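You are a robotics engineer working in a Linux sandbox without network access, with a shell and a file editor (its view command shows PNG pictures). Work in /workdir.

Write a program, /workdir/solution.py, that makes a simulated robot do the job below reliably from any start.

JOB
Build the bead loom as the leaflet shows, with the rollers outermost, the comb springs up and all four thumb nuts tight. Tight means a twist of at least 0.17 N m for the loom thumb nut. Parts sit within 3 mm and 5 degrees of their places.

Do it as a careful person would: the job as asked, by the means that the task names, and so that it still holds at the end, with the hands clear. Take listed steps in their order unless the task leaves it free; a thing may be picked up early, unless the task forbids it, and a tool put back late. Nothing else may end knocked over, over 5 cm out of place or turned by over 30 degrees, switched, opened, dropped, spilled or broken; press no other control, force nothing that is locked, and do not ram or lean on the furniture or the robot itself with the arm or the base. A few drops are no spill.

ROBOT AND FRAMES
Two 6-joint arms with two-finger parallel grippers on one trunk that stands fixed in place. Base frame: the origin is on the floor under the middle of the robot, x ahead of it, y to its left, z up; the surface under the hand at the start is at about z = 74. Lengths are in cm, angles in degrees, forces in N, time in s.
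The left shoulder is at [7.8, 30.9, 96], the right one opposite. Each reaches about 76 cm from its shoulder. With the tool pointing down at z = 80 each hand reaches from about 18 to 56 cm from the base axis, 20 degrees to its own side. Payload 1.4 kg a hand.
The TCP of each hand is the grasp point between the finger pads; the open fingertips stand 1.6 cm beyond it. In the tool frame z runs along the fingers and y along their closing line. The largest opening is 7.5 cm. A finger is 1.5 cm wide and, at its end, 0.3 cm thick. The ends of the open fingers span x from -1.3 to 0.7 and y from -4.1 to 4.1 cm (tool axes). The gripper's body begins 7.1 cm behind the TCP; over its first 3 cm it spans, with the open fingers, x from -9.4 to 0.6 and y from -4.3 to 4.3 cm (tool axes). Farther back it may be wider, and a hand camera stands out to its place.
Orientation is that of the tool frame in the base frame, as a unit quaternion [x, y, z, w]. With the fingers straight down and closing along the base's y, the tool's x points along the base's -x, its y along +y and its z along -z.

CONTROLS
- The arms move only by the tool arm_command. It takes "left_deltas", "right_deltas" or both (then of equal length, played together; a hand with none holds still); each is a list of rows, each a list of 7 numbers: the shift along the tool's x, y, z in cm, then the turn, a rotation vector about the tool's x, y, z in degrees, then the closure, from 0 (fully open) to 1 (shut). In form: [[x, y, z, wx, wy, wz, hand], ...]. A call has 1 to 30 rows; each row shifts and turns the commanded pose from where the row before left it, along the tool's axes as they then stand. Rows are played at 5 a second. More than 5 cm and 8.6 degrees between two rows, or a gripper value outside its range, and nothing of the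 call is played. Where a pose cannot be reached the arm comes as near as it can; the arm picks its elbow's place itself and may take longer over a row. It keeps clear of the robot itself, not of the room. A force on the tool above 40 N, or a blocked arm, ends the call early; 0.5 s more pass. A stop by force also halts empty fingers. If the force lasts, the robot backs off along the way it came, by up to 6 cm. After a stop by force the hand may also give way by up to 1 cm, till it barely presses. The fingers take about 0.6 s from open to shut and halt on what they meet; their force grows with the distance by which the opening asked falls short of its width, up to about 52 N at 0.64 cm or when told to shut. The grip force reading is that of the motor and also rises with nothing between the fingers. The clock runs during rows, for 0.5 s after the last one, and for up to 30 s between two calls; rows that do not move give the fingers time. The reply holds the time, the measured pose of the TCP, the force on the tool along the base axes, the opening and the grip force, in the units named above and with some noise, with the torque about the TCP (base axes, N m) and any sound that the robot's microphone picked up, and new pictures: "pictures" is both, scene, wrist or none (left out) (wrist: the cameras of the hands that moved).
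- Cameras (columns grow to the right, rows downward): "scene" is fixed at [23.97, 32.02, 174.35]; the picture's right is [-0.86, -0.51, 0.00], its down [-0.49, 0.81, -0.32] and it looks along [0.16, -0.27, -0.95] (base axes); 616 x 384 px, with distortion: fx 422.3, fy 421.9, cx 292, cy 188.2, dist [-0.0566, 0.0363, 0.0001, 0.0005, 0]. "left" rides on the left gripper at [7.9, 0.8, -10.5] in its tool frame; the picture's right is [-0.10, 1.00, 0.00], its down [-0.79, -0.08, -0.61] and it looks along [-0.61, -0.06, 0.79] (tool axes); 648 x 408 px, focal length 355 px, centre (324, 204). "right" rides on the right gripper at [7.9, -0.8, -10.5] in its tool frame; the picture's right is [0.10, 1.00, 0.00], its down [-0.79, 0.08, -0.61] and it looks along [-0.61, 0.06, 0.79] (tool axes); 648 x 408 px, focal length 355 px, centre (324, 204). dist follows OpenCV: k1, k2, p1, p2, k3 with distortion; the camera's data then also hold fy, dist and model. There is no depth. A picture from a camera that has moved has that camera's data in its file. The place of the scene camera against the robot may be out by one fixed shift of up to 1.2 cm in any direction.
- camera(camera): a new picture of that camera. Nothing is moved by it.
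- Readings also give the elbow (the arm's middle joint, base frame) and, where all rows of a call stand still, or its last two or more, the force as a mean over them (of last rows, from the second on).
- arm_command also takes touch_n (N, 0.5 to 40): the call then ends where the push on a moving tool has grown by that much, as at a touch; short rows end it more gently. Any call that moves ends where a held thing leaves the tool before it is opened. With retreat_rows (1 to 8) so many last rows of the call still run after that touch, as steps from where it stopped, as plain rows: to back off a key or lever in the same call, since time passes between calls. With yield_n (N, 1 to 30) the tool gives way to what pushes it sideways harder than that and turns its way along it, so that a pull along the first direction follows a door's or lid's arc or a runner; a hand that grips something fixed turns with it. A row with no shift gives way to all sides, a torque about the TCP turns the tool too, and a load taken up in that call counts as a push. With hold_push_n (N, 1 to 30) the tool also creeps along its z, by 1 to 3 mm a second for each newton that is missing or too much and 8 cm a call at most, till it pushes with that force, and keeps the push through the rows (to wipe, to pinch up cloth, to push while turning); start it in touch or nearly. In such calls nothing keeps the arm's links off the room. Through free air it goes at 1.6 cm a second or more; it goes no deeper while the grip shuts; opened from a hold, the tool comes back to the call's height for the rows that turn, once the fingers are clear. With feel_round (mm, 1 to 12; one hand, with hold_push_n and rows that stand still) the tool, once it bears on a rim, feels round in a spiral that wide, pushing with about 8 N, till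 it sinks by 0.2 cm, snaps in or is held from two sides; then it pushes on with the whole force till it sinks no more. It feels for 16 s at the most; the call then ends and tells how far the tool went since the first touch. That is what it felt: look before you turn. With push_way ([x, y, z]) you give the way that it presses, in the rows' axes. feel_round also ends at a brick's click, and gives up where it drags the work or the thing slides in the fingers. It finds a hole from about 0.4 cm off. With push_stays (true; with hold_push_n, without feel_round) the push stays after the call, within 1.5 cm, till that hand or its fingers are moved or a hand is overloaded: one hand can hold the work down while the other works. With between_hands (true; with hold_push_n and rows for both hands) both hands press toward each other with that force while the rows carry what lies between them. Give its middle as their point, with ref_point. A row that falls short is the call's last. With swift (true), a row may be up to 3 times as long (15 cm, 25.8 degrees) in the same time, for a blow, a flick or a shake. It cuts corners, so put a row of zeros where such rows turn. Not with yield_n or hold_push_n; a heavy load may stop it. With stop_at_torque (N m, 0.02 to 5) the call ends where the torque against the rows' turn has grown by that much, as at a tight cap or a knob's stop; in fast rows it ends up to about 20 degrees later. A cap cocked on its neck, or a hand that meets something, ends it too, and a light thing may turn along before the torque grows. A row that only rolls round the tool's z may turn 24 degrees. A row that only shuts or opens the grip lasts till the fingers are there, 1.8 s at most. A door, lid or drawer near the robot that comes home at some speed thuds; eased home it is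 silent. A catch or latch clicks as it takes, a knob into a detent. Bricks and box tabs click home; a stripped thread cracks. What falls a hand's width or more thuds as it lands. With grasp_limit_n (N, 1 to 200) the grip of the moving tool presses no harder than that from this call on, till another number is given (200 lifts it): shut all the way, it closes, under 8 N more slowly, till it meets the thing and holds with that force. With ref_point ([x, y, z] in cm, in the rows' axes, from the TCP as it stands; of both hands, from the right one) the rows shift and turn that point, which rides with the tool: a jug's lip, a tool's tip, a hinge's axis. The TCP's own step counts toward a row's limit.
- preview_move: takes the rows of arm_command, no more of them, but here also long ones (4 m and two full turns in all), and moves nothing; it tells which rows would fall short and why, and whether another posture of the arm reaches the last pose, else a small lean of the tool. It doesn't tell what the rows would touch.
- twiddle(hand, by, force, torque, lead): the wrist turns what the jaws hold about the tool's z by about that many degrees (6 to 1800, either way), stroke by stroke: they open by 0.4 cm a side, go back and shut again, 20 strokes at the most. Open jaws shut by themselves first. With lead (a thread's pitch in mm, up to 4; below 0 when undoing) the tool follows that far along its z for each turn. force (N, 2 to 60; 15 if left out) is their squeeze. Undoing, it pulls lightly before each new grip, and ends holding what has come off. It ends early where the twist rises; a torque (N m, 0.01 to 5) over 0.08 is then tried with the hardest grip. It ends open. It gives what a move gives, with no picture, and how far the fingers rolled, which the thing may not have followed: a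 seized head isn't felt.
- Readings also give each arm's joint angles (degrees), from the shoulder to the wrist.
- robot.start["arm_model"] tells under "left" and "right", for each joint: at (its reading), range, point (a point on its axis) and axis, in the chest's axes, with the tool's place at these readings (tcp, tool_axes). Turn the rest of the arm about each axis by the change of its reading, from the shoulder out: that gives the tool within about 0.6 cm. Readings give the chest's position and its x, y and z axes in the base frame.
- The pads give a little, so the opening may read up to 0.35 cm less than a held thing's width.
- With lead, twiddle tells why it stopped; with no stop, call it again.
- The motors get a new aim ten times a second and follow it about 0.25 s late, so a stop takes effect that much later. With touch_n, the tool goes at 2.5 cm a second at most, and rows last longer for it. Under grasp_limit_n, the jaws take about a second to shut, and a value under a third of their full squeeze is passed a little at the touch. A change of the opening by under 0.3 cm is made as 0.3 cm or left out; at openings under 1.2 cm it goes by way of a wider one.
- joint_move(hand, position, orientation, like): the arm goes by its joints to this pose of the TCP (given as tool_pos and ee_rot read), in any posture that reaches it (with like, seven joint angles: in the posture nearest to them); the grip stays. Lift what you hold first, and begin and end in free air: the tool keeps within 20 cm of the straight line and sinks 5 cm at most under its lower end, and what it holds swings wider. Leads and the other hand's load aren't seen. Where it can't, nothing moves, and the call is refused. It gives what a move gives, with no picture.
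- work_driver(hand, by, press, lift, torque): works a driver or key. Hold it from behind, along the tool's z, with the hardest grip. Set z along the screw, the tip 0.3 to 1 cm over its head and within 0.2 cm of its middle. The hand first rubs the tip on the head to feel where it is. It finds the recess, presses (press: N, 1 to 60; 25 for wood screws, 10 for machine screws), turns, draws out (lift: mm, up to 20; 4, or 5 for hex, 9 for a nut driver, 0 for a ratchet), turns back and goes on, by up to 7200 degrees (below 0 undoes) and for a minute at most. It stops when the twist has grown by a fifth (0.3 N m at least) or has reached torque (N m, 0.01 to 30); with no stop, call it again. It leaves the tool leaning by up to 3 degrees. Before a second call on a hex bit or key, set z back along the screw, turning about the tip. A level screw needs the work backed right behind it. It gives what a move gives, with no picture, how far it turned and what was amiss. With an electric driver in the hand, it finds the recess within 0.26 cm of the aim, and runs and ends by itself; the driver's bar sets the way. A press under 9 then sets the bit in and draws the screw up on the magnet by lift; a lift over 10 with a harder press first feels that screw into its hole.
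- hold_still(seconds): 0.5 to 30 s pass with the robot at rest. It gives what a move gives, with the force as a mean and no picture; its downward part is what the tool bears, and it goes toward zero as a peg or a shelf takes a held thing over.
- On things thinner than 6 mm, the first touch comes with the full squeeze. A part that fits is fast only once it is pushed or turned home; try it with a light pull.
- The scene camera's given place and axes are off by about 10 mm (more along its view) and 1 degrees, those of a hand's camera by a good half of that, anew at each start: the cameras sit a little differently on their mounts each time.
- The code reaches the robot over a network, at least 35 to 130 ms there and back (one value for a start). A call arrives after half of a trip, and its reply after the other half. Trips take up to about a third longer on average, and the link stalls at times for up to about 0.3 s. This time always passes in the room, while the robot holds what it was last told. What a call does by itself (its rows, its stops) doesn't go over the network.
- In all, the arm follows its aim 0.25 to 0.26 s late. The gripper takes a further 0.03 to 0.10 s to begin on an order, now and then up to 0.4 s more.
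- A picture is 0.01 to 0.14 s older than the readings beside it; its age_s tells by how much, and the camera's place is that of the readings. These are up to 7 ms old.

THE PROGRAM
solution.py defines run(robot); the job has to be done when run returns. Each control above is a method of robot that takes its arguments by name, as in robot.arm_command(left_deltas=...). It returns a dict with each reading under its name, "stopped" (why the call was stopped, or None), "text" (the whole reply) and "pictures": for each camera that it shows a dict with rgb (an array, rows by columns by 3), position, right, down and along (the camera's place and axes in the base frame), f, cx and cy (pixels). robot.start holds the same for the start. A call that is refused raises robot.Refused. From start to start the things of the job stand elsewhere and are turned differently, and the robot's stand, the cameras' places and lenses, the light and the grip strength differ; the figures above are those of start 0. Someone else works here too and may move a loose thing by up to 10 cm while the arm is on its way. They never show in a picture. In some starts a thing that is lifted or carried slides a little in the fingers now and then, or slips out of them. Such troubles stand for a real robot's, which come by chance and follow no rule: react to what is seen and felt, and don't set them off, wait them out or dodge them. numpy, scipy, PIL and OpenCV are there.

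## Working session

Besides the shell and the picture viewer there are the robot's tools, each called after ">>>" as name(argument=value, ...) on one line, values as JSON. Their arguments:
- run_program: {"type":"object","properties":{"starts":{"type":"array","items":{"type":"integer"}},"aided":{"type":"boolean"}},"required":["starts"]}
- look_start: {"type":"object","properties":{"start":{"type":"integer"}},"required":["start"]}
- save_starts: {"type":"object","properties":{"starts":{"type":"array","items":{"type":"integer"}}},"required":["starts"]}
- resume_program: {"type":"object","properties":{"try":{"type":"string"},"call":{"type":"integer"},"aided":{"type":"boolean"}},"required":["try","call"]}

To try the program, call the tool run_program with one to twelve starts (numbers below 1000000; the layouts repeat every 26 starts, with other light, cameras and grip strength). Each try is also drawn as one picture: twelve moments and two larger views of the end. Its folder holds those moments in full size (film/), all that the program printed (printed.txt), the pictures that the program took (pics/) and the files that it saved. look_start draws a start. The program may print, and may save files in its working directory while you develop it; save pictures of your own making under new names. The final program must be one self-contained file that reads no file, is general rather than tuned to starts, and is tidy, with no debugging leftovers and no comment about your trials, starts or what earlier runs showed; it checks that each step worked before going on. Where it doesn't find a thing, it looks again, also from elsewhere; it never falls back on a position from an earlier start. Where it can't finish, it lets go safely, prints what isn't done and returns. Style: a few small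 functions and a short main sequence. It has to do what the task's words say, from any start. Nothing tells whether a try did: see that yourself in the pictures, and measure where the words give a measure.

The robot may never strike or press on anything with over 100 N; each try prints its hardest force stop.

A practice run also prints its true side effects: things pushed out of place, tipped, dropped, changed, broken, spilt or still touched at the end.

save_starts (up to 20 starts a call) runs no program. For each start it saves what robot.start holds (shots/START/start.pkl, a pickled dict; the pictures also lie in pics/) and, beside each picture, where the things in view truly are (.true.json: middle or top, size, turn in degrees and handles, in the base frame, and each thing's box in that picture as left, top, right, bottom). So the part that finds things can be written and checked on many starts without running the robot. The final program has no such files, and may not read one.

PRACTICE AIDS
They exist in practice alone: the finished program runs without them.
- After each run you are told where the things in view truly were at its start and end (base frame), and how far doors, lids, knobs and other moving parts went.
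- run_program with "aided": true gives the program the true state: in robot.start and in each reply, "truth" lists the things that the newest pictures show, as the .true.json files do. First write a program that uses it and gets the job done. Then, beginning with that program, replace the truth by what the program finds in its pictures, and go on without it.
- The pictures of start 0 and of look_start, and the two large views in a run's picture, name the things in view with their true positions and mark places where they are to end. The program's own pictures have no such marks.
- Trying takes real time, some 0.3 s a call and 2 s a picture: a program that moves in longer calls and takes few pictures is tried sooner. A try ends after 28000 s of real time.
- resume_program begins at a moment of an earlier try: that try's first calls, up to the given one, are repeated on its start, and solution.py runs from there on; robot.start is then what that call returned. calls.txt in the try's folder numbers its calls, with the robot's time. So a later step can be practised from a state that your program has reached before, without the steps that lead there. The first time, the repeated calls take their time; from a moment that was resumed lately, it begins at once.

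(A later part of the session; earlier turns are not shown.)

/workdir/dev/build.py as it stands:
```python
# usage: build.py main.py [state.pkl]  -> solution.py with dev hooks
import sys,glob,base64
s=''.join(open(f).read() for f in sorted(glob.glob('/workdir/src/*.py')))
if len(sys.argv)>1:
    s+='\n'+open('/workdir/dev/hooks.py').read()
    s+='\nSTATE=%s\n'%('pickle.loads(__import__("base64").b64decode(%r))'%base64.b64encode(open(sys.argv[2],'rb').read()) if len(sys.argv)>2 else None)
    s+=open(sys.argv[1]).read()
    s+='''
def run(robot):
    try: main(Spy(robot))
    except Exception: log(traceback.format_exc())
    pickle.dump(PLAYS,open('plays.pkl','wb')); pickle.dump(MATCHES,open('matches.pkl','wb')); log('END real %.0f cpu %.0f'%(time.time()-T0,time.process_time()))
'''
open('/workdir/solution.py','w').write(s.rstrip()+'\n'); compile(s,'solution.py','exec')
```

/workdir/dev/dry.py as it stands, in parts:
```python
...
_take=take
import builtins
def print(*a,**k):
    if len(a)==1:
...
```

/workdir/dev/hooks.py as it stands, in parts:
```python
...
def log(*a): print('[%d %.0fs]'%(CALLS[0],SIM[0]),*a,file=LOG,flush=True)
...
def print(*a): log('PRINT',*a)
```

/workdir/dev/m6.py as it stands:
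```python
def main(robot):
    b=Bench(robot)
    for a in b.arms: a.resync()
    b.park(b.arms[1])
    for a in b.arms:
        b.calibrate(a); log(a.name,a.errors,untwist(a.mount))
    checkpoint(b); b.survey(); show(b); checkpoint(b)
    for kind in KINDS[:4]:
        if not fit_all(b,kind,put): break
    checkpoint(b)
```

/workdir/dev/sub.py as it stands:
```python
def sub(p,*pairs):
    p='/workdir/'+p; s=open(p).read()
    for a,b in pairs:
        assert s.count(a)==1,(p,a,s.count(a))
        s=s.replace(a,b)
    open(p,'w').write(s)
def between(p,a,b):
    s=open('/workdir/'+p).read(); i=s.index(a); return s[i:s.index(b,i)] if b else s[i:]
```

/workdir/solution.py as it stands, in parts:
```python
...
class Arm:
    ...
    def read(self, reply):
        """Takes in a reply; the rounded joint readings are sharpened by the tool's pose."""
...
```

>>> run_program(starts=[0,4,16,19])

```text
start 0: the program crashed; ended at 18 s after 9 calls; force stops 0; side effects: none; picture: runs/016_start0/film.png
truly, at the start (base frame, cm): loom base middle [47.3, 7.1, 75.1], turned -90.0 degrees; loom cheek middle [47.6, 34.6, 78.5], turned -69.0 degrees; saddle cap middle [61.5, 22.6, 74.7], turned -87.0 degrees; loom cheek middle [52.8, 36.6, 78.5], turned 111.0 degrees; saddle cap middle [60.7, 1.1, 74.7], turned -74.0 degrees; loom cheek middle [57.9, 38.5, 78.5], turned -69.0 degrees; saddle cap middle [63.3, -19.7, 74.7], turned 169.0 degrees; loom cheek middle [63.1, 40.5, 78.5], turned -69.0 degrees; saddle cap middle [61.1, -32.2, 74.7], turned 48.0 degrees; warp roller middle [42.3, -16.7, 75.9], turned -90.0 degrees; comb bar middle [42.3, -26.9, 75.9], turned -90.0 degrees; warp roller middle [42.3, -22.1, 75.9], turned -90.0 degrees;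 comb bar middle [42.3, -31.5, 75.9], turned -90.0 degrees; loom thumb nut middle [34.3, -37.8, 74.7], turned -52.0 degrees; loom thumb nut middle [58.8, -12.8, 74.7], turned -26.0 degrees; loom thumb nut middle [53.1, -36.3, 74.7], turned -46.0 degrees
truly, at the end (base frame, cm): loom base middle [47.3, 7.1, 75.1], turned -90.0 degrees; loom cheek middle [47.6, 34.6, 78.5], turned -69.0 degrees; saddle cap middle [61.5, 22.6, 74.7], turned -87.0 degrees; loom cheek middle [52.8, 36.6, 78.5], turned 111.0 degrees; saddle cap middle [60.7, 1.1, 74.7], turned -74.0 degrees; loom cheek middle [57.9, 38.5, 78.5], turned -69.0 degrees; saddle cap middle [63.3, -19.7, 74.7], turned 169.0 degrees; loom cheek middle [63.1, 40.5, 78.5], turned -69.0 degrees; saddle cap middle [61.1, -32.2, 74.7], turned 48.0 degrees; warp roller middle [42.3, -16.7, 75.9], turned -90.0 degrees; comb bar middle [42.3, -26.9, 75.9], turned -90.0 degrees; warp roller middle [42.3, -22.1, 75.9], turned -90.0 degrees; comb bar middle [42.3, -31.5, 75.9], turned -90.0 degrees; loom thumb nut middle [34.3, -37.8, 74.7], turned -52.0 degrees; loom thumb nut middle [58.8, -12.8, 74.7], turned -26.0 degrees; loom thumb nut middle [53.1, -36.3, 74.7], turned -46.0 degrees
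Traceback (most recent call last):
  File "solution.py", line 1615, in run
    try: main(Spy(robot))
         ~~~~^^^^^^^^^^^^
  File "solution.py", line 1608, in main
    b.calibrate(a); log(a.name,a.errors,untwist(a.mount))
    ~~~~~~~~~~~^^^
  File "solution.py", line 1177, in calibrate
    view, pose = self.find_base(arm)
                 ~~~~~~~~~~~~~~^^^^^
  File "solution.py", line 1167, in find_base
    matches = [find_on_patch(view, BASE, "wood", pixels, [LEVEL], TABLE, [], (1.5, 1.5, 1.5, 3, 3, 4))
               ~~~~~~~~~~~~~^^^^^^^^^^^^^^^^^^^^^^^^^^^^^^^^^^^^^^^^^^^^^^^^^^^^^^^^^^^^^^^^^^^^^^^^^^
  File "solution.py", line 1548, in find_on_patch
    m=_fop(view,shape,colour,pixels,*a,**k); log('  v%d patch'%view.n,NAMES.get(id(shape)),len(pixels),'n%d e%.2f c%.2f'%(m.seen,m.edges,m.colour),fmt(m.pose)); return m
                                             ~~~^^^^^^^^^^^^^^^^^^^^^^^^^^^^^^^^^^^^^^^^^^^^^^^^^^^^^^^^^^^^^^^^^^^^^^^^^^^^^^^^^^^^^^^^^^^^^^^^^^^^^^^^^^^^^^^
  File "solution.py", line 1520, in log
    def log(*a): print('[%d %.0fs]'%(CALLS[0],SIM[0]),*a,file=LOG,flush=True)
                 ~~~~~^^^^^^^^^^^^^^^^^^^^^^^^^^^^^^^^^^^^^^^^^^^^^^^^^^^^^^^
TypeError: print() got an unexpected keyword argument 'file'

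During handling of the above exception, another exception occurred:

Traceback (most recent call last):
  File "solution.py", line 1616, in run
    except Exception: log(traceback.format_exc())
                      ~~~^^^^^^^^^^^^^^^^^^^^^^^^
  File "solution.py", line 1520, in log
    def log(*a): print('[%d %.0fs]'%(CALLS[0],SIM[0]),*a,file=LOG,flush=True)
                 ~~~~~^^^^^^^^^^^^^^^^^^^^^^^^^^^^^^^^^^^^^^^^^^^^^^^^^^^^^^^
TypeError: print() got an unexpected keyword argument 'file'

start 4: the program crashed; ended at 18 s after 9 calls; force stops 0; side effects: none; picture: runs/016_start4/film.png
truly, at the start (base frame, cm): loom base middle [50.8, 3.5, 75.1], turned -90.0 degrees; loom cheek middle [41.7, 34.1, 78.5], turned -93.0 degrees; saddle cap middle [61.3, 24.6, 74.7], turned 56.0 degrees; loom cheek middle [47.2, 33.9, 78.5], turned 87.0 degrees; saddle cap middle [64.3, 17.2, 74.7], turned -69.0 degrees; loom cheek middle [52.6, 33.6, 78.5], turned -93.0 degrees; saddle cap middle [68.6, -18.6, 74.7], turned -43.0 degrees; loom cheek middle [58.1, 33.3, 78.5], turned -93.0 degrees; saddle cap middle [62.6, -38.6, 74.7], turned 60.0 degrees; warp roller middle [45.8, -20.3, 75.9], turned -90.0 degrees; comb bar middle [45.8, -30.5, 75.9], turned -90.0 degrees; warp roller middle [45.8, -25.7, 75.9], turned -90.0 degrees; comb bar middle [40.8, -40.9, 75.2], turned 55.0 degrees; loom thumb nut middle [57.6, -35.1, 74.7], turned -59.0 degrees; loom thumb nut middle [63.0, -20.5, 74.7], turned 156.0 degrees; loom thumb nut middle [66.3, -30.7, 74.7], turned 12.0 degrees
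truly, at the end (base frame, cm): loom base middle [50.8, 3.5, 75.1], turned -90.0 degrees; loom cheek middle [41.7, 34.1, 78.5], turned -93.0 degrees; saddle cap middle [61.3, 24.6, 74.7], turned 56.0 degrees; loom cheek middle [47.2, 33.9, 78.5], turned 87.0 degrees; saddle cap middle [64.3, 17.2, 74.7], turned -69.0 degrees; loom cheek middle [52.6, 33.6, 78.5], turned -93.0 degrees; saddle cap middle [68.6, -18.6, 74.7], turned -43.0 degrees; loom cheek middle [58.1, 33.3, 78.5], turned -93.0 degrees; saddle cap middle [62.6, -38.6, 74.7], turned 60.0 degrees; warp roller middle [45.8, -20.3, 75.9], turned -90.0 degrees; comb bar middle [45.8, -30.5, 75.9], turned -90.0 degrees; warp roller middle [45.8, -25.7, 75.9], turned -90.0 degrees; comb bar middle [40.8, -40.9, 75.2], turned 55.0 degrees; loom thumb nut middle [57.6, -35.1, 74.7], turned -59.0 degrees; loom thumb nut middle [63.0, -20.5, 74.7], turned 156.0 degrees; loom thumb nut middle [66.3, -30.7, 74.7], turned 12.0 degrees
Traceback (most recent call last):
  File "solution.py", line 1615, in run
    try: main(Spy(robot))
         ~~~~^^^^^^^^^^^^
  File "solution.py", line 1608, in main
    b.calibrate(a); log(a.name,a.errors,untwist(a.mount))
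    ~~~~~~~~~~~^^^
  File "solution.py", line 1177, in calibrate
    view, pose = self.find_base(arm)
                 ~~~~~~~~~~~~~~^^^^^
  File "solution.py", line 1167, in find_base
    matches = [find_on_patch(view, BASE, "wood", pixels, [LEVEL], TABLE, [], (1.5, 1.5, 1.5, 3, 3, 4))
               ~~~~~~~~~~~~~^^^^^^^^^^^^^^^^^^^^^^^^^^^^^^^^^^^^^^^^^^^^^^^^^^^^^^^^^^^^^^^^^^^^^^^^^^
  File "solution.py", line 1548, in find_on_patch
    m=_fop(view,shape,colour,pixels,*a,**k); log('  v%d patch'%view.n,NAMES.get(id(shape)),len(pixels),'n%d e%.2f c%.2f'%(m.seen,m.edges,m.colour),fmt(m.pose)); return m
                                             ~~~^^^^^^^^^^^^^^^^^^^^^^^^^^^^^^^^^^^^^^^^^^^^^^^^^^^^^^^^^^^^^^^^^^^^^^^^^^^^^^^^^^^^^^^^^^^^^^^^^^^^^^^^^^^^^^^
  File "solution.py", line 1520, in log
    def log(*a): print('[%d %.0fs]'%(CALLS[0],SIM[0]),*a,file=LOG,flush=True)
                 ~~~~~^^^^^^^^^^^^^^^^^^^^^^^^^^^^^^^^^^^^^^^^^^^^^^^^^^^^^^^
TypeError: print() got an unexpected keyword argument 'file'

During handling of the above exception, another exception occurred:

Traceback (most recent call last):
  File "solution.py", line 1616, in run
    except Exception: log(traceback.format_exc())
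                      ~~~^^^^^^^^^^^^^^^^^^^^^^^^
  File "solution.py", line 1520, in log
    def log(*a): print('[%d %.0fs]'%(CALLS[0],SIM[0]),*a,file=LOG,flush=True)
                 ~~~~~^^^^^^^^^^^^^^^^^^^^^^^^^^^^^^^^^^^^^^^^^^^^^^^^^^^^^^^
TypeError: print() got an unexpected keyword argument 'file'

start 16: the program crashed; ended at 19 s after 9 calls; force stops 0; side effects: none; picture: runs/016_start16/film.png
truly, at the start (base frame, cm): loom base middle [40.2, 14.1, 75.1], turned -90.0 degrees; loom cheek middle [31.0, 41.1, 78.5], turned -90.0 degrees; saddle cap middle [52.9, 51.2, 74.7], turned 109.0 degrees; loom cheek middle [36.5, 41.1, 78.5], turned 90.0 degrees; saddle cap middle [53.5, 24.2, 74.7], turned -54.0 degrees; loom cheek middle [42.0, 41.2, 78.5], turned -90.0 degrees; saddle cap middle [56.4, -10.0, 74.7], turned -139.0 degrees; loom cheek middle [47.5, 41.2, 78.5], turned -90.0 degrees; saddle cap middle [54.8, -0.9, 74.7], turned -101.0 degrees; warp roller middle [35.2, -9.7, 75.9], turned -90.0 degrees; comb bar middle [48.4, -25.6, 75.2], turned 28.0 degrees; warp roller middle [35.2, -15.1, 75.9], turned -90.0 degrees; comb bar middle [30.1, -30.2, 75.2], turned 67.0 degrees; loom thumb nut middle [47.7, -6.9, 74.7], turned -61.0 degrees; loom thumb nut middle [59.2, -15.1, 74.7], turned 157.0 degrees; loom thumb nut middle [52.9, -18.7, 74.7], turned -151.0 degrees
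truly, at the end (base frame, cm): loom base middle [40.2, 14.1, 75.1], turned -90.0 degrees; loom cheek middle [31.0, 41.1, 78.5], turned -90.0 degrees; saddle cap middle [52.9, 51.2, 74.7], turned 109.0 degrees; loom cheek middle [36.5, 41.1, 78.5], turned 90.0 degrees; saddle cap middle [53.5, 24.2, 74.7], turned -54.0 degrees; loom cheek middle [42.0, 41.2, 78.5], turned -90.0 degrees; saddle cap middle [56.4, -10.0, 74.7], turned -139.0 degrees; loom cheek middle [47.5, 41.2, 78.5], turned -90.0 degrees; saddle cap middle [54.8, -0.9, 74.7], turned -101.0 degrees; warp roller middle [35.2, -9.7, 75.9], turned -90.0 degrees; comb bar middle [48.4, -25.6, 75.2], turned 28.0 degrees; warp roller middle [35.2, -15.1, 75.9], turned -90.0 degrees; comb bar middle [30.1, -30.2, 75.2], turned 67.0 degrees; loom thumb nut middle [47.7, -6.9, 74.7], turned -61.0 degrees; loom thumb nut middle [59.2, -15.1, 74.7], turned 157.0 degrees; loom thumb nut middle [52.9, -18.7, 74.7], turned -151.0 degrees
Traceback (most recent call last):
  File "solution.py", line 1615, in run
    try: main(Spy(robot))
         ~~~~^^^^^^^^^^^^
  File "solution.py", line 1608, in main
    b.calibrate(a); log(a.name,a.errors,untwist(a.mount))
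    ~~~~~~~~~~~^^^
  File "solution.py", line 1177, in calibrate
    view, pose = self.find_base(arm)
                 ~~~~~~~~~~~~~~^^^^^
  File "solution.py", line 1167, in find_base
    matches = [find_on_patch(view, BASE, "wood", pixels, [LEVEL], TABLE, [], (1.5, 1.5, 1.5, 3, 3, 4))
               ~~~~~~~~~~~~~^^^^^^^^^^^^^^^^^^^^^^^^^^^^^^^^^^^^^^^^^^^^^^^^^^^^^^^^^^^^^^^^^^^^^^^^^^
  File "solution.py", line 1548, in find_on_patch
    m=_fop(view,shape,colour,pixels,*a,**k); log('  v%d patch'%view.n,NAMES.get(id(shape)),len(pixels),'n%d e%.2f c%.2f'%(m.seen,m.edges,m.colour),fmt(m.pose)); return m
                                             ~~~^^^^^^^^^^^^^^^^^^^^^^^^^^^^^^^^^^^^^^^^^^^^^^^^^^^^^^^^^^^^^^^^^^^^^^^^^^^^^^^^^^^^^^^^^^^^^^^^^^^^^^^^^^^^^^^
  File "solution.py", line 1520, in log
    def log(*a): print('[%d %.0fs]'%(CALLS[0],SIM[0]),*a,file=LOG,flush=True)
                 ~~~~~^^^^^^^^^^^^^^^^^^^^^^^^^^^^^^^^^^^^^^^^^^^^^^^^^^^^^^^
TypeError: print() got an unexpected keyword argument 'file'

During handling of the above exception, another exception occurred:

Traceback (most recent call last):
  File "solution.py", line 1616, in run
    except Exception: log(traceback.format_exc())
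                      ~~~^^^^^^^^^^^^^^^^^^^^^^^^
  File "solution.py", line 1520, in log
    def log(*a): print('[%d %.0fs]'%(CALLS[0],SIM[0]),*a,file=LOG,flush=True)
                 ~~~~~^^^^^^^^^^^^^^^^^^^^^^^^^^^^^^^^^^^^^^^^^^^^^^^^^^^^^^^
TypeError: print() got an unexpected keyword argument 'file'

start 19: the program crashed; ended at 19 s after 9 calls; force stops 0; side effects: none; picture: runs/016_start19/film.png
truly, at the start (base frame, cm): loom base middle [47.3, 14.2, 75.1], turned -90.0 degrees; loom cheek middle [40.6, 43.9, 78.5], turned -86.0 degrees; saddle cap middle [62.3, 30.2, 74.7], turned -105.0 degrees; loom cheek middle [46.1, 44.3, 78.5], turned 94.0 degrees; saddle cap middle [33.7, -0.3, 74.7], turned 129.0 degrees; loom cheek middle [51.5, 44.7, 78.5], turned -86.0 degrees; saddle cap middle [62.2, 13.5, 74.7], turned -81.0 degrees; loom cheek middle [57.0, 45.2, 78.5], turned -86.0 degrees; saddle cap middle [62.2, -0.3, 74.7], turned -104.0 degrees; warp roller middle [33.6, -11.7, 75.2], turned 150.0 degrees; comb bar middle [66.3, -20.4, 75.2], turned 162.0 degrees; warp roller middle [42.3, -15.0, 75.9], turned -90.0 degrees; comb bar middle [35.2, -29.1, 75.2], turned 179.0 degrees; loom thumb nut middle [54.4, -8.4, 74.7], turned -173.0 degrees; loom thumb nut middle [64.7, -8.3, 74.7], turned -124.0 degrees; loom thumb nut middle [50.8, -29.5, 74.7], turned -80.0 degrees
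truly, at the end (base frame, cm): loom base middle [47.3, 14.2, 75.1], turned -90.0 degrees; loom cheek middle [40.6, 43.9, 78.5], turned -86.0 degrees; saddle cap middle [62.3, 30.2, 74.7], turned -105.0 degrees; loom cheek middle [46.1, 44.3, 78.5], turned 94.0 degrees; saddle cap middle [33.7, -0.3, 74.7], turned 129.0 degrees; loom cheek middle [51.5, 44.7, 78.5], turned -86.0 degrees; saddle cap middle [62.2, 13.5, 74.7], turned -81.0 degrees; loom cheek middle [57.0, 45.2, 78.5], turned -86.0 degrees; saddle cap middle [62.2, -0.3, 74.7], turned -104.0 degrees; warp roller middle [33.6, -11.7, 75.2], turned 150.0 degrees; comb bar middle [66.3, -20.4, 75.2], turned 162.0 degrees; warp roller middle [42.3, -15.0, 75.9], turned -90.0 degrees; comb bar middle [35.2, -29.1, 75.2], turned 179.0 degrees; loom thumb nut middle [54.4, -8.4, 74.7], turned -173.0 degrees; loom thumb nut middle [64.7, -8.3, 74.7], turned -124.0 degrees; loom thumb nut middle [50.8, -29.5, 74.7], turned -80.0 degrees
Traceback (most recent call last):
  File "solution.py", line 1615, in run
    try: main(Spy(robot))
         ~~~~^^^^^^^^^^^^
  File "solution.py", line 1608, in main
    b.calibrate(a); log(a.name,a.errors,untwist(a.mount))
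    ~~~~~~~~~~~^^^
  File "solution.py", line 1177, in calibrate
    view, pose = self.find_base(arm)
                 ~~~~~~~~~~~~~~^^^^^
  File "solution.py", line 1167, in find_base
    matches = [find_on_patch(view, BASE, "wood", pixels, [LEVEL], TABLE, [], (1.5, 1.5, 1.5, 3, 3, 4))
               ~~~~~~~~~~~~~^^^^^^^^^^^^^^^^^^^^^^^^^^^^^^^^^^^^^^^^^^^^^^^^^^^^^^^^^^^^^^^^^^^^^^^^^^
  File "solution.py", line 1548, in find_on_patch
    m=_fop(view,shape,colour,pixels,*a,**k); log('  v%d patch'%view.n,NAMES.get(id(shape)),len(pixels),'n%d e%.2f c%.2f'%(m.seen,m.edges,m.colour),fmt(m.pose)); return m
                                             ~~~^^^^^^^^^^^^^^^^^^^^^^^^^^^^^^^^^^^^^^^^^^^^^^^^^^^^^^^^^^^^^^^^^^^^^^^^^^^^^^^^^^^^^^^^^^^^^^^^^^^^^^^^^^^^^^^
  File "solution.py", line 1520, in log
    def log(*a): print('[%d %.0fs]'%(CALLS[0],SIM[0]),*a,file=LOG,flush=True)
                 ~~~~~^^^^^^^^^^^^^^^^^^^^^^^^^^^^^^^^^^^^^^^^^^^^^^^^^^^^^^^
TypeError: print() got an unexpected keyword argument 'file'

During handling of the above exception, another exception occurred:

Traceback (most recent call last):
  File "solution.py", line 1616, in run
    except Exception: log(traceback.format_exc())
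                      ~~~^^^^^^^^^^^^^^^^^^^^^^^^
  File "solution.py", line 1520, in log
    def log(*a): print('[%d %.0fs]'%(CALLS[0],SIM[0]),*a,file=LOG,flush=True)
                 ~~~~~^^^^^^^^^^^^^^^^^^^^^^^^^^^^^^^^^^^^^^^^^^^^^^^^^^^^^^^
TypeError: print() got an unexpected keyword argument 'file'
```

```bash
cd /workdir && python3 - <<'E'
exec(open('dev/sub.py').read())
sub('dev/hooks.py',("def log(*a): print(","import builtins\ndef log(*a): builtins.print("))
s=open('dev/build.py').read()
s+='''
if len(sys.argv)>1:
    import subprocess; r=subprocess.run('mkdir -p /tmp/smoke && cd /tmp/smoke && python3 -c "import runpy; runpy.run_path(\\'/workdir/solution.py\\')[\\'log\\'](1)"; python3 -m pyflakes /workdir/solution.py 2>/dev/null | grep undefined',shell=True)
'''
open('dev/build.py','w').write(s)
E
python3 dev/build.py dev/m6.py; cat /tmp/smoke/log.txt; python3 -c "import pyflakes" 
```

```text
[0 0s] 1Traceback (most recent call last):
  File "<string>", line 1, in <module>
    import pyflakes
ModuleNotFoundError: No module named 'pyflakes'
```

>>> run_program(starts=[0,4,16,19])

```text
start 0: the program ran to its end; ended at 1308 s after 940 calls; force stops 0; side effects: none; picture: runs/017_start0/film.png
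truly, at the start (base frame, cm): loom base middle [47.3, 7.1, 75.1], turned -90.0 degrees; loom cheek middle [47.6, 34.6, 78.5], turned -69.0 degrees; saddle cap middle [61.5, 22.6, 74.7], turned -87.0 degrees; loom cheek middle [52.8, 36.6, 78.5], turned 111.0 degrees; saddle cap middle [60.7, 1.1, 74.7], turned -74.0 degrees; loom cheek middle [57.9, 38.5, 78.5], turned -69.0 degrees; saddle cap middle [63.3, -19.7, 74.7], turned 169.0 degrees; loom cheek middle [63.1, 40.5, 78.5], turned -69.0 degrees; saddle cap middle [61.1, -32.2, 74.7], turned 48.0 degrees; warp roller middle [42.3, -16.7, 75.9], turned -90.0 degrees; comb bar middle [42.3, -26.9, 75.9], turned -90.0 degrees; warp roller middle [42.3, -22.1, 75.9], turned -90.0 degrees; comb bar middle [42.3, -31.5, 75.9], turned -90.0 degrees; loom thumb nut middle [34.3, -37.8, 74.7], turned -52.0 degrees; loom thumb nut middle [58.8, -12.8, 74.7], turned -26.0 degrees; loom thumb nut middle [53.1, -36.3, 74.7], turned -46.0 degrees
truly, at the end (base frame, cm): loom base middle [47.3, 7.1, 75.1], turned -90.0 degrees; loom cheek middle [51.8, 19.6, 78.7], turned 90.0 degrees; saddle cap middle [61.5, 22.6, 74.7], turned -87.0 degrees; loom cheek middle [42.8, 19.6, 78.7], turned 90.0 degrees; saddle cap middle [60.7, 1.1, 74.7], turned -74.0 degrees; loom cheek middle [42.8, -5.4, 78.7], turned -90.0 degrees; saddle cap middle [63.3, -19.7, 74.7], turned 169.0 degrees; loom cheek middle [51.8, -5.4, 78.7], turned -90.0 degrees; saddle cap middle [61.1, -32.2, 74.7], turned 48.0 degrees; warp roller middle [47.4, 21.6, 79.2], turned -90.0 degrees; comb bar middle [39.9, -25.4, 75.9], turned -84.0 degrees; warp roller middle [47.3, -7.4, 79.2], turned -90.0 degrees; comb bar middle [40.2, -29.9, 75.9],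 turned -84.0 degrees; loom thumb nut middle [34.3, -37.8, 74.7], turned -52.0 degrees; loom thumb nut middle [58.8, -12.8, 74.7], turned -26.0 degrees; loom thumb nut middle [53.1, -36.3, 74.7], turned -46.0 degrees

start 4: the program ran to its end; ended at 757 s after 450 calls; force stops 0; side effects: loom cheek is still touched; picture: runs/017_start4/film.png
truly, at the start (base frame, cm): loom base middle [50.8, 3.5, 75.1], turned -90.0 degrees; loom cheek middle [41.7, 34.1, 78.5], turned -93.0 degrees; saddle cap middle [61.3, 24.6, 74.7], turned 56.0 degrees; loom cheek middle [47.2, 33.9, 78.5], turned 87.0 degrees; saddle cap middle [64.3, 17.2, 74.7], turned -69.0 degrees; loom cheek middle [52.6, 33.6, 78.5], turned -93.0 degrees; saddle cap middle [68.6, -18.6, 74.7], turned -43.0 degrees; loom cheek middle [58.1, 33.3, 78.5], turned -93.0 degrees; saddle cap middle [62.6, -38.6, 74.7], turned 60.0 degrees; warp roller middle [45.8, -20.3, 75.9], turned -90.0 degrees; comb bar middle [45.8, -30.5, 75.9], turned -90.0 degrees; warp roller middle [45.8, -25.7, 75.9], turned -90.0 degrees; comb bar middle [40.8, -40.9, 75.2], turned 55.0 degrees; loom thumb nut middle [57.6, -35.1, 74.7], turned -59.0 degrees; loom thumb nut middle [63.0, -20.5, 74.7], turned 156.0 degrees; loom thumb nut middle [66.3, -30.7, 74.7], turned 12.0 degrees
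truly, at the end (base frame, cm): loom base middle [50.8, 3.5, 75.1], turned -90.0 degrees; saddle cap middle [61.3, 24.6, 74.7], turned 56.0 degrees; loom cheek middle [46.4, 16.1, 78.7], turned -90.0 degrees; saddle cap middle [64.3, 17.2, 74.7], turned -69.0 degrees; loom cheek middle [55.3, -8.9, 78.8], turned -90.0 degrees; saddle cap middle [68.6, -18.6, 74.7], turned -43.0 degrees; loom cheek middle [39.3, 9.9, 78.0], turned 150.0 degrees; saddle cap middle [62.6, -38.6, 74.7], turned 60.0 degrees; warp roller middle [45.8, -20.3, 75.9], turned -90.0 degrees; comb bar middle [45.8, -30.5, 75.9], turned -90.0 degrees; warp roller middle [45.8, -25.7, 75.9], turned -90.0 degrees; comb bar middle [40.8, -40.9, 75.2], turned 55.0 degrees; loom thumb nut middle [57.6, -35.1, 74.7], turned -59.0 degrees; loom thumb nut middle [63.0, -20.5, 74.7], turned 156.0 degrees; loom thumb nut middle [66.3, -30.7, 74.7], turned 12.0 degrees; loom thumb nut middle [36.2, -16.6, 74.7], turned -99.0 degrees

start 16: the program ran to its end; ended at 1644 s after 1122 calls; force stops 0; side effects: none; picture: runs/017_start16/film.png
truly, at the start (base frame, cm): loom base middle [40.2, 14.1, 75.1], turned -90.0 degrees; loom cheek middle [31.0, 41.1, 78.5], turned -90.0 degrees; saddle cap middle [52.9, 51.2, 74.7], turned 109.0 degrees; loom cheek middle [36.5, 41.1, 78.5], turned 90.0 degrees; saddle cap middle [53.5, 24.2, 74.7], turned -54.0 degrees; loom cheek middle [42.0, 41.2, 78.5], turned -90.0 degrees; saddle cap middle [56.4, -10.0, 74.7], turned -139.0 degrees; loom cheek middle [47.5, 41.2, 78.5], turned -90.0 degrees; saddle cap middle [54.8, -0.9, 74.7], turned -101.0 degrees; warp roller middle [35.2, -9.7, 75.9], turned -90.0 degrees; comb bar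 middle [48.4, -25.6, 75.2], turned 28.0 degrees; warp roller middle [35.2, -15.1, 75.9], turned -90.0 degrees; comb bar middle [30.1, -30.2, 75.2], turned 67.0 degrees; loom thumb nut middle [47.7, -6.9, 74.7], turned -61.0 degrees; loom thumb nut middle [59.2, -15.1, 74.7], turned 157.0 degrees; loom thumb nut middle [52.9, -18.7, 74.7], turned -151.0 degrees
truly, at the end (base frame, cm): loom base middle [40.2, 14.2, 75.1], turned -90.0 degrees; loom cheek middle [44.7, 26.6, 78.7], turned 90.0 degrees; saddle cap middle [35.7, 26.6, 81.3], turned -90.0 degrees; loom cheek middle [44.8, 1.7, 78.7], turned -90.0 degrees; saddle cap middle [44.7, 26.7, 81.3], turned 90.0 degrees; loom cheek middle [35.7, 1.7, 78.7], turned -90.0 degrees; saddle cap middle [56.4, -10.0, 74.7], turned -139.0 degrees; loom cheek middle [35.7, 26.6, 78.7], turned 90.0 degrees; saddle cap middle [52.3, 7.6, 74.7], turned -102.0 degrees; warp roller middle [40.2, 28.6, 79.2], turned -90.0 degrees; comb bar middle [40.2, 3.7, 81.1], turned 90.0 degrees; warp roller middle [40.3, -0.4, 79.2], turned -90.0 degrees; comb bar middle [40.2, 24.6, 80.8], turned -90.0 degrees; loom thumb nut middle [47.7, -6.9, 74.7], turned -61.0 degrees; loom thumb nut middle [52.9, -18.7, 74.7], turned -151.0 degrees; loom thumb nut middle [27.3, -3.2, 74.7], turned -159.0 degrees

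start 19: the program ran to its end; ended at 337 s after 166 calls; force stops 0; side effects: none; picture: runs/017_start19/film.png
truly, at the start (base frame, cm): loom base middle [47.3, 14.2, 75.1], turned -90.0 degrees; loom cheek middle [40.6, 43.9, 78.5], turned -86.0 degrees; saddle cap middle [62.3, 30.2, 74.7], turned -105.0 degrees; loom cheek middle [46.1, 44.3, 78.5], turned 94.0 degrees; saddle cap middle [33.7, -0.3, 74.7], turned 129.0 degrees; loom cheek middle [51.5, 44.7, 78.5], turned -86.0 degrees; saddle cap middle [62.2, 13.5, 74.7], turned -81.0 degrees; loom cheek middle [57.0, 45.2, 78.5], turned -86.0 degrees; saddle cap middle [62.2, -0.3, 74.7], turned -104.0 degrees; warp roller middle [33.6, -11.7, 75.2], turned 150.0 degrees; comb bar middle [66.3, -20.4, 75.2], turned 162.0 degrees; warp roller middle [42.3, -15.0, 75.9], turned -90.0 degrees; comb bar middle [35.2, -29.1, 75.2], turned 179.0 degrees; loom thumb nut middle [54.4, -8.4, 74.7], turned -173.0 degrees; loom thumb nut middle [64.7, -8.3, 74.7], turned -124.0 degrees; loom thumb nut middle [50.8, -29.5, 74.7], turned -80.0 degrees
truly, at the end (base frame, cm): loom base middle [47.3, 14.1, 75.1], turned -90.0 degrees; loom cheek middle [51.8, 26.6, 78.7], turned 90.0 degrees; saddle cap middle [62.3, 30.2, 74.7], turned -105.0 degrees; loom cheek middle [46.1, 44.3, 78.5], turned 94.0 degrees; saddle cap middle [33.7, -0.3, 74.7], turned 129.0 degrees; loom cheek middle [51.5, 44.7, 78.5], turned -86.0 degrees; saddle cap middle [62.2, 13.5, 74.7], turned -81.0 degrees; loom cheek middle [57.0, 45.2, 78.5], turned -86.0 degrees; saddle cap middle [62.2, -0.3, 74.7], turned -104.0 degrees; warp roller middle [33.6, -11.7, 75.2], turned 150.0 degrees; comb bar middle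 [66.3, -20.4, 75.2], turned 162.0 degrees; warp roller middle [42.3, -15.0, 75.9], turned -90.0 degrees; comb bar middle [35.2, -29.1, 75.2], turned 179.0 degrees; loom thumb nut middle [54.4, -8.4, 74.7], turned -173.0 degrees; loom thumb nut middle [64.7, -8.3, 74.7], turned -124.0 degrees; loom thumb nut middle [50.8, -29.5, 74.7], turned -80.0 degrees
```

```bash
cd /workdir; for s in 0 4 16 19; do echo == $s; grep -E "  plan|PRINT|TEXT|REFUSED|END|CHECKPOINT put|Error" runs/017_start$s/log.txt | cut -c1-210; done
```

```text
== 0
[68 178s]   plan cheek left seat 1 cost 0.0 w 1.4 pick [47.19 36.23 80.09] [-0.  0. -1.] put z [-0.  0. -1.]
[141 280s] CHECKPOINT put real 285 cpu 19
[141 280s]   plan cheek left seat 3 cost 0.0 w 1.4 pick [52.3  38.63 80.  ] [-0. -0. -1.] put z [-0.  0. -1.]
[344 510s] PRINT cheek: the cheek does not sit right
[349 520s]   plan cheek left seat 3 cost 0.7 w 1.4 pick [43.41 21.1  80.17] [ 0.02  0.01 -1.  ] put z [-0.  0. -1.]
[451 649s] CHECKPOINT put real 1000 cpu 33
[451 649s]   plan cheek left seat 0 cost 2.3 w 6.8 pick [61.91 42.9  79.94] [ 0.56  0.24 -0.79] put z [ 0.61  0.03 -0.79]
[513 732s] PRINT cheek: the cheek does not sit right
[518 741s]   plan cheek right seat 0 cost 1.2 w 1.4 pick [54.07 -3.63 80.08] [-0.02  0.26 -0.96] put z [-0.02  0.26 -0.97]
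[522 755s] PRINT cheek: the cheek is not where it was
[529 770s]   plan cheek right seat 0 cost 1.5 w 1.4 pick [53.84 -3.58 80.11] [-0.04  0.38 -0.93] put z [-0.02  0.38 -0.92]
[566 827s] CHECKPOINT put real 1304 cpu 39
[566 827s]   plan cheek left seat 2 cost 1.1 w 6.8 pick [57.09 40.81 80.05] [ 0.35  0.15 -0.92] put z [ 0.38  0.02 -0.92]
[739 1043s] CHECKPOINT put real 1737 cpu 51
[739 1043s]   plan roller left seat 1 cost 4.5 w 2.4 pick [ 44.12 -15.45  77.04] [ 0.59  0.04 -0.81] put z [ 0.61  0.04 -0.79]
[890 1229s] CHECKPOINT put real 2039 cpu 63
[890 1229s]   plan roller right seat 0 cost 0.4 w 2.4 pick [ 44.95 -20.8   77.38] [ 0.1  0.  -1. ] put z [ 0.13  0.01 -0.99]
[929 1290s] CHECKPOINT put real 2131 cpu 65
[929 1290s]   plan comb bar right seat None cost 9.6 w 1.2 pick [ 49.99 -29.84  76.58] [ 0.22 -0.15 -0.96] put z [ 0.16  0.21 -0.96]
[940 1308s] PRINT comb bar: the fingers missed the comb bar
    if TROUBLES[0]>=TROUBLES[1]: raise SystemError('too many troubles')
SystemError: too many troubles
[940 1308s] END real 2154 cpu 67
== 4
[64 174s]   plan cheek left seat 1 cost 0.1 w 1.4 pick [41.9  32.97 80.03] [ 0.01  0.13 -0.99] put z [-0.   -0.13 -0.99]
[131 274s] CHECKPOINT put real 282 cpu 21
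[131 274s]   plan cheek left seat 3 cost 0.0 w 1.4 pick [47.35 32.68 80.1 ] [-0.    0.01 -1.  ] put z [-0. -0. -1.]
[175 343s] CHECKPOINT put real 411 cpu 24
[175 343s]   plan cheek left seat 0 cost 3.8 w 6.8 pick [57.85 32.05 79.91] [ 0.7  -0.05 -0.71] put z [ 0.71 -0.01 -0.71]
[235 426s] TEXT arm_command stopped in row 3 (left hand): the arm was blocked; the commanded pose is now the measured one ['stops so far: 1', 'stopped in row 3 (left hand): the arm was blocked; the commanded po
[235 426s] PRINT cheek: stopped in row 3 (left hand): the arm was blocked; the commanded pose is now the measured one
[236 428s] TEXT arm_command None ['stops so far: 1']
[237 429s] TEXT joint_move None ['stops so far: 1']
[238 433s] TEXT arm_command None ['stops so far: 1']
[239 434s] TEXT arm_command None ['stops so far: 1']
[240 439s] TEXT arm_command None ['stops so far: 1']
[241 440s] TEXT arm_command None ['stops so far: 1']
[242 442s] TEXT arm_command None ['stops so far: 1']
[243 443s] TEXT arm_command None ['stops so far: 1']
[244 444s] TEXT arm_command None ['stops so far: 1']
[245 445s] TEXT arm_command None ['stops so far: 1']
[246 446s] TEXT arm_command None ['stops so far: 1']
[247 448s] TEXT arm_command None ['stops so far: 1']
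[248 449s] TEXT arm_command None ['stops so far: 1']
[249 450s] TEXT arm_command None ['stops so far: 1']
[250 451s] TEXT arm_command None ['stops so far: 1']
[251 454s] TEXT arm_command None ['stops so far: 1']
[252 455s] TEXT arm_command None ['stops so far: 1']
[252 455s]   plan cheek right seat 0 cost 1.9 w 1.4 pick [50.61 -1.97 81.56] [ 0.31  0.53 -0.79] put z [ 0.01  0.61 -0.79]
[253 461s] TEXT arm_command None ['stops so far: 1']
[254 462s] TEXT arm_command None ['stops so far: 1']
[255 468s] TEXT arm_command None ['stops so far: 1']
[256 469s] TEXT arm_command None ['stops so far: 1']
[256 469s] PRINT cheek: the cheek lies otherwise than it seemed
[257 470s] TEXT arm_command None ['stops so far: 1']
[258 472s] TEXT arm_command None ['stops so far: 1']
[259 472s] TEXT joint_move None ['stops so far: 1']
[260 476s] TEXT arm_command None ['stops so far: 1']
[261 477s] TEXT arm_command None ['stops so far: 1']
[261 477s]   plan cheek right seat None cost 3.9 w 1.4 pick [50.6  -1.83 81.64] [ 0.19  0.33 -0.92] put z [ 0.19 -0.33 -0.92]
[262 479s] TEXT arm_command None ['stops so far: 1']
[263 482s] TEXT arm_command None ['stops so far: 1']
[264 483s] TEXT arm_command None ['stops so far: 1']
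[265 485s] TEXT arm_command None ['stops so far: 1']
[266 486s] TEXT arm_command None ['stops so far: 1']
[267 487s] TEXT arm_command None ['stops so far: 1']
[268 490s] TEXT arm_command None ['stops so far: 1']
[269 491s] TEXT arm_command None ['stops so far: 1']
[270 492s] TEXT arm_command None ['stops so far: 1']
[271 494s] TEXT arm_command None ['stops so far: 1']
[272 495s] TEXT arm_command None ['stops so far: 1']
[273 496s] TEXT arm_command None ['stops so far: 1']
[274 497s] TEXT arm_command None ['stops so far: 1']
[275 499s] TEXT arm_command None ['stops so far: 1']
[276 506s] TEXT arm_command None ['stops so far: 1']
[277 508s] TEXT arm_command None ['stops so far: 1']
[278 509s] TEXT arm_command None ['stops so far: 1']
[279 511s] TEXT arm_command None ['stops so far: 1']
[280 512s] TEXT arm_command None ['stops so far: 1']
[281 513s] TEXT arm_command None ['stops so far: 1']
[282 515s] TEXT arm_command None ['stops so far: 1']
[283 516s] TEXT arm_command None ['stops so far: 1']
[284 517s] TEXT arm_command None ['stops so far: 1']
[285 518s] TEXT arm_command None ['stops so far: 1']
[286 520s] TEXT arm_command None ['stops so far: 1']
[287 522s] TEXT arm_command None ['stops so far: 1']
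[288 524s] TEXT arm_command None ['stops so far: 1']
[288 524s]   plan cheek right seat 0 cost 1.6 w 1.4 pick [39.24 -3.39 79.65] [-0.07  0.11 -0.99] put z [ 0.    0.13 -0.99]
[289 525s] TEXT arm_command None ['stops so far: 1']
[290 528s] TEXT arm_command None ['stops so far: 1']
[291 529s] TEXT arm_command None ['stops so far: 1']
[292 531s] TEXT arm_command None ['stops so far: 1']
[293 532s] TEXT arm_command None ['stops so far: 1']
[294 534s] TEXT arm_command None ['stops so far: 1']
[295 536s] TEXT arm_command None ['stops so far: 1']
[296 538s] TEXT arm_command None ['stops so far: 1']
[297 539s] TEXT arm_command None ['stops so far: 1']
[298 540s] TEXT arm_command None ['stops so far: 1']
[299 541s] TEXT arm_command None ['stops so far: 1']
[300 542s] TEXT arm_command None ['stops so far: 1']
[301 543s] TEXT arm_command None ['stops so far: 1']
[302 545s] TEXT arm_command None ['stops so far: 1']
[303 550s] TEXT arm_command None ['stops so far: 1']
[304 552s] TEXT arm_command None ['stops so far: 1']
[305 554s] TEXT arm_command None ['stops so far: 1']
[306 555s] TEXT arm_command None ['stops so far: 1']
[307 556s] TEXT arm_command None ['stops so far: 1']
[308 557s] TEXT arm_command None ['stops so far: 1']
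[309 558s] TEXT arm_command None ['stops so far: 1']
[310 559s] TEXT arm_command None ['stops so far: 1']
[311 560s] TEXT arm_command None ['stops so far: 1']
[312 561s] TEXT arm_command None ['stops so far: 1']
[313 562s] TEXT arm_command None ['stops so far: 1']
[314 564s] TEXT arm_command None ['stops so far: 1']
[315 564s] TEXT arm_command None ['stops so far: 1']
[316 566s] TEXT arm_command None ['stops so far: 1']
[317 567s] TEXT arm_command None ['stops so far: 1']
[318 568s] TEXT arm_command None ['stops so far: 1']
[319 569s] TEXT arm_command None ['stops so far: 1']
[320 570s] TEXT arm_command None ['stops so far: 1']
[321 571s] TEXT arm_command None ['stops so far: 1']
[322 572s] TEXT arm_command None ['stops so far: 1']
[323 573s] TEXT arm_command None ['stops so far: 1']
[324 574s] TEXT arm_command None ['stops so far: 1']
[325 575s] TEXT arm_command None ['stops so far: 1']
[326 576s] TEXT arm_command None ['stops so far: 1']
[327 577s] TEXT arm_command None ['stops so far: 1']
[328 578s] TEXT arm_command None ['stops so far: 1']
[329 580s] TEXT arm_command None ['stops so far: 1']
[330 580s] TEXT arm_command None ['stops so far: 1']
[331 582s] TEXT arm_command None ['stops so far: 1']
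[332 583s] TEXT arm_command None ['stops so far: 1']
[333 584s] TEXT arm_command None ['stops so far: 1']
[334 585s] TEXT arm_command None ['stops so far: 1']
[335 586s] TEXT arm_command None ['stops so far: 1']
[336 587s] TEXT arm_command None ['stops so far: 1']
[337 588s] TEXT arm_command None ['stops so far: 1']
[338 589s] TEXT arm_command None ['stops so far: 1']
[339 590s] TEXT arm_command None ['stops so far: 1']
[340 591s] TEXT arm_command None ['stops so far: 1']
[341 592s] TEXT arm_command None ['stops so far: 1']
[342 594s] TEXT arm_command None ['stops so far: 1']
[343 595s] TEXT arm_command None ['stops so far: 1']
[344 596s] TEXT arm_command None ['stops so far: 1']
[345 597s] TEXT arm_command None ['stops so far: 1']
[346 599s] TEXT arm_command None ['stops so far: 1']
[347 600s] TEXT arm_command None ['stops so far: 1']
[348 601s] TEXT arm_command None ['stops so far: 1']
[349 602s] TEXT arm_command None ['stops so far: 1']
[350 604s] TEXT arm_command None ['stops so far: 1']
[351 605s] TEXT arm_command None ['stops so far: 1']
[352 606s] TEXT arm_command None ['stops so far: 1']
[353 607s] TEXT arm_command None ['stops so far: 1']
[354 610s] TEXT arm_command None ['stops so far: 1']
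[355 611s] TEXT arm_command None ['stops so far: 1']
[355 611s] PRINT cheek: the cheek does not sit right
[356 612s] TEXT arm_command None ['stops so far: 1']
[357 614s] TEXT arm_command None ['stops so far: 1']
[358 615s] TEXT joint_move None ['stops so far: 1']
[359 620s] TEXT arm_command None ['stops so far: 1']
[360 622s] TEXT arm_command None ['stops so far: 1']
[360 622s]   plan cheek right seat None cost 5.2 w 6.8 pick [ 54.75 -10.27  80.25] [ 0.38 -0.01 -0.92] put z [ 0.2   0.33 -0.92]
[361 624s] TEXT arm_command None ['stops so far: 1']
[362 627s] TEXT arm_command None ['stops so far: 1']
[363 628s] TEXT arm_command None ['stops so far: 1']
[364 630s] TEXT arm_command None ['stops so far: 1']
[365 632s] TEXT arm_command None ['stops so far: 1']
[366 633s] TEXT arm_command None ['stops so far: 1']
[367 634s] TEXT arm_command None ['stops so far: 1']
[368 635s] TEXT arm_command None ['stops so far: 1']
[369 636s] TEXT arm_command None ['stops so far: 1']
[370 638s] TEXT arm_command None ['stops so far: 1']
[371 640s] TEXT arm_command None ['stops so far: 1']
[372 641s] TEXT arm_command None ['stops so far: 1']
[373 642s] TEXT arm_command None ['stops so far: 1']
[374 643s] TEXT arm_command None ['stops so far: 1']
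[375 645s] TEXT arm_command None ['stops so far: 1']
[376 647s] TEXT arm_command None ['stops so far: 1']
[377 653s] TEXT arm_command None ['stops so far: 1']
[378 654s] TEXT arm_command None ['stops so far: 1']
[379 656s] TEXT arm_command None ['stops so far: 1']
[380 657s] TEXT arm_command None ['stops so far: 1']
[381 658s] TEXT arm_command None ['stops so far: 1']
[382 659s] TEXT arm_command None ['stops so far: 1']
[383 660s] TEXT arm_command None ['stops so far: 1']
[384 662s] TEXT arm_command None ['stops so far: 1']
[385 663s] TEXT arm_command None ['stops so far: 1']
[386 664s] TEXT arm_command None ['stops so far: 1']
[387 665s] TEXT arm_command None ['stops so far: 1']
[388 666s] TEXT arm_command None ['stops so far: 1']
[389 669s] TEXT arm_command None ['stops so far: 1']
[390 671s] TEXT arm_command None ['stops so far: 1']
[390 671s]   plan cheek left seat 0 cost 4.6 w 6.8 pick [52.35 32.38 79.98] [ 0.7  -0.04 -0.71] put z [ 0.71 -0.01 -0.71]
[391 677s] TEXT arm_command None ['stops so far: 1']
[392 678s] TEXT arm_command None ['stops so far: 1']
[393 683s] TEXT arm_command None ['stops so far: 1']
[394 684s] TEXT arm_command None ['stops so far: 1']
[395 686s] TEXT arm_command None ['stops so far: 1']
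[396 687s] TEXT arm_command None ['stops so far: 1']
[397 688s] TEXT arm_command None ['stops so far: 1']
[398 689s] TEXT arm_command None ['stops so far: 1']
[399 691s] TEXT arm_command None ['stops so far: 1']
[400 693s] TEXT arm_command None ['stops so far: 1']
[401 694s] TEXT arm_command None ['stops so far: 1']
[402 695s] TEXT arm_command None ['stops so far: 1']
[403 696s] TEXT arm_command None ['stops so far: 1']
[404 697s] TEXT arm_command None ['stops so far: 1']
[405 699s] TEXT arm_command None ['stops so far: 1']
[406 701s] TEXT arm_command None ['stops so far: 1']
[407 708s] TEXT arm_command None ['stops so far: 1']
[408 709s] TEXT arm_command None ['stops so far: 1']
[409 711s] TEXT arm_command None ['stops so far: 1']
[410 712s] TEXT arm_command None ['stops so far: 1']
[411 713s] TEXT arm_command None ['stops so far: 1']
[412 714s] TEXT arm_command None ['stops so far: 1']
[413 715s] TEXT arm_command None ['stops so far: 1']
[414 716s] TEXT arm_command None ['stops so far: 1']
[415 717s] TEXT arm_command None ['stops so far: 1']
[416 718s] TEXT arm_command None ['stops so far: 1']
[417 720s] TEXT arm_command None ['stops so far: 1']
[418 720s] TEXT arm_command None ['stops so far: 1']
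[419 722s] TEXT arm_command None ['stops so far: 1']
[420 723s] TEXT arm_command None ['stops so far: 1']
[421 724s] TEXT arm_command None ['stops so far: 1']
[422 725s] TEXT arm_command None ['stops so far: 1']
[423 726s] TEXT arm_command None ['stops so far: 1']
[424 727s] TEXT arm_command None ['stops so far: 1']
[425 728s] TEXT arm_command None ['stops so far: 1']
[426 729s] TEXT arm_command None ['stops so far: 1']
[427 730s] TEXT arm_command None ['stops so far: 1']
[428 731s] TEXT arm_command None ['stops so far: 1']
[429 732s] TEXT arm_command None ['stops so far: 1']
[430 733s] TEXT arm_command None ['stops so far: 1']
[431 735s] TEXT arm_command None ['stops so far: 1']
[432 736s] TEXT arm_command None ['stops so far: 1']
[433 737s] TEXT arm_command None ['stops so far: 1']
[434 738s] TEXT arm_command None ['stops so far: 1']
[435 739s] TEXT arm_command None ['stops so far: 1']
[436 740s] TEXT arm_command None ['stops so far: 1']
[437 741s] TEXT arm_command None ['stops so far: 1']
[438 742s] TEXT arm_command None ['stops so far: 1']
[439 743s] TEXT arm_command None ['stops so far: 1']
[440 744s] TEXT arm_command None ['stops so far: 1']
[441 745s] TEXT arm_command None ['stops so far: 1']
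[442 746s] TEXT arm_command None ['stops so far: 1']
[443 748s] TEXT arm_command None ['stops so far: 1']
[444 749s] TEXT arm_command None ['stops so far: 1']
[445 750s] TEXT arm_command None ['stops so far: 1']
[446 752s] TEXT arm_command None ['stops so far: 1']
[447 753s] TEXT arm_command None ['stops so far: 1']
[448 754s] TEXT arm_command None ['stops so far: 1']
[449 755s] TEXT arm_command None ['stops so far: 1']
[450 757s] TEXT arm_command stopped in row 3 (left hand): the arm was blocked; the commanded pose is now the measured one ['stops so far: 2', 'stopped in row 3 (left hand): the arm was blocked; the commanded po
[450 757s] PRINT cheek: stopped in row 3 (left hand): the arm was blocked; the commanded pose is now the measured one
    if TROUBLES[0]>=TROUBLES[1]: raise SystemError('too many troubles')
SystemError: too many troubles
[450 757s] END real 1137 cpu 34
== 16
[67 182s]   plan cheek left seat 1 cost 0.0 w 1.4 pick [31.5  38.89 80.14] [-0.01 -0.01 -1.  ] put z [ 0. -0. -1.]
[144 295s] CHECKPOINT put real 311 cpu 23
[144 295s]   plan cheek left seat 0 cost 0.1 w 1.4 pick [36.99 38.87 80.1 ] [-0.01  0.12 -0.99] put z [ 0.   -0.13 -0.99]
[214 394s] CHECKPOINT put real 495 cpu 26
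[214 394s]   plan cheek left seat 2 cost 0.0 w 1.4 pick [42.48 38.96 80.06] [-0.01 -0.01 -1.  ] put z [ 0. -0. -1.]
[525 745s] PRINT cheek: the cheek does not go into its place
[543 777s]   plan cheek left seat 2 cost 0.4 w 1.4 pick [41.    8.34 81.56] [-0.01  0.01 -1.  ] put z [ 0. -0. -1.]
[586 838s] CHECKPOINT put real 1434 cpu 36
[586 838s]   plan cheek left seat 3 cost 0.0 w 1.4 pick [48.   39.   79.96] [-0. -0. -1.] put z [-0.  0. -1.]
[627 904s] CHECKPOINT put real 1555 cpu 38
[627 904s]   plan roller right seat 0 cost 0.1 w 2.4 pick [ 35.88 -17.9   77.49] [ 0.12  0.   -0.99] put z [ 0.13  0.   -0.99]
[662 963s] CHECKPOINT put real 1647 cpu 41
[662 963s]   plan roller left seat 1 cost 0.1 w 2.4 pick [ 36.22 -12.27  76.89] [ 0.13 -0.   -0.99] put z [ 0.13  0.   -0.99]
[699 1027s] CHECKPOINT put real 1735 cpu 43
[699 1027s]   plan comb bar right seat 0 cost 0.3 w 1.2 pick [ 30.99 -33.07  76.22] [ 0.25 -0.11 -0.96] put z [ 0.26  0.   -0.97]
[840 1208s] PRINT comb bar: the comb bar does not go into its place
[856 1236s]   plan comb bar left seat 1 cost 0.3 w 1.2 pick [29.72  5.31 76.06] [ 0.    0.13 -0.99] put z [-0.13 -0.   -0.99]
[957 1376s] CHECKPOINT put real 2344 cpu 58
[957 1376s]   plan comb bar right seat 0 cost 0.3 w 1.2 pick [ 49.66 -28.25  75.76] [ 0.14 -0.24 -0.96] put z [ 0.26  0.   -0.97]
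[1037 1485s] CHECKPOINT put real 2529 cpu 60
[1037 1485s]   plan cap left seat 1 cost 0.0 w 2.3 pick [53.26 47.98 76.  ] [-0.01 -0.02 -1.  ] put z [ 0.  0. -1.]
[1041 1500s] PRINT cap: the cap lies otherwise than it seemed
[1046 1510s]   plan cap left seat 1 cost 0.6 w 2.3 pick [54.21 21.79 75.63] [ 0.   -0.01 -1.  ] put z [-0.  0. -1.]
[1080 1567s] CHECKPOINT put real 2644 cpu 63
[1080 1567s]   plan cap left seat 3 cost 0.1 w 2.3 pick [53.57 49.36 75.39] [-0.01 -0.01 -1.  ] put z [-0.  0. -1.]
[1118 1631s] CHECKPOINT put real 2740 cpu 65
[1118 1631s]   plan cap right seat 0 cost 2.5 w 2.3 pick [56.01 -3.94 75.86] [ 0.12  0.59 -0.8 ] put z [-0.01  0.61 -0.79]
[1122 1644s] PRINT cap: the cap is not where it was
    if TROUBLES[0]>=TROUBLES[1]: raise SystemError('too many troubles')
SystemError: too many troubles
[1122 1644s] END real 2754 cpu 65
== 19
[66 178s]   plan cheek left seat 1 cost 0.0 w 1.4 pick [40.16 41.71 80.4 ] [-0.01 -0.01 -1.  ] put z [ 0. -0. -1.]
[140 284s] PRINT cheek: the cheek does not sit right
[145 294s]   plan cheek left seat 1 cost 0.4 w 1.4 pick [51.4  24.44 79.95] [ 0.    0.1  -0.99] put z [-0.    0.13 -0.99]
[148 301s] PRINT cheek: the cheek is not where it was
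[155 314s]   plan cheek left seat 0 cost 2.0 w 6.8 pick [51.46 24.55 80.46] [ 0.37  0.01 -0.93] put z [ 0.38  0.01 -0.92]
[158 321s] PRINT cheek: the cheek lies otherwise than it seemed
[163 329s]   plan cheek left seat 1 cost 1.5 w 1.4 pick [51.84 24.35 80.14] [-0.02 -0.13 -0.99] put z [ 0.   -0.13 -0.99]
[166 337s] PRINT cheek: the cheek is not where it was
    if TROUBLES[0]>=TROUBLES[1]: raise SystemError('too many troubles')
SystemError: too many troubles
[166 337s] END real 369 cpu 28
```

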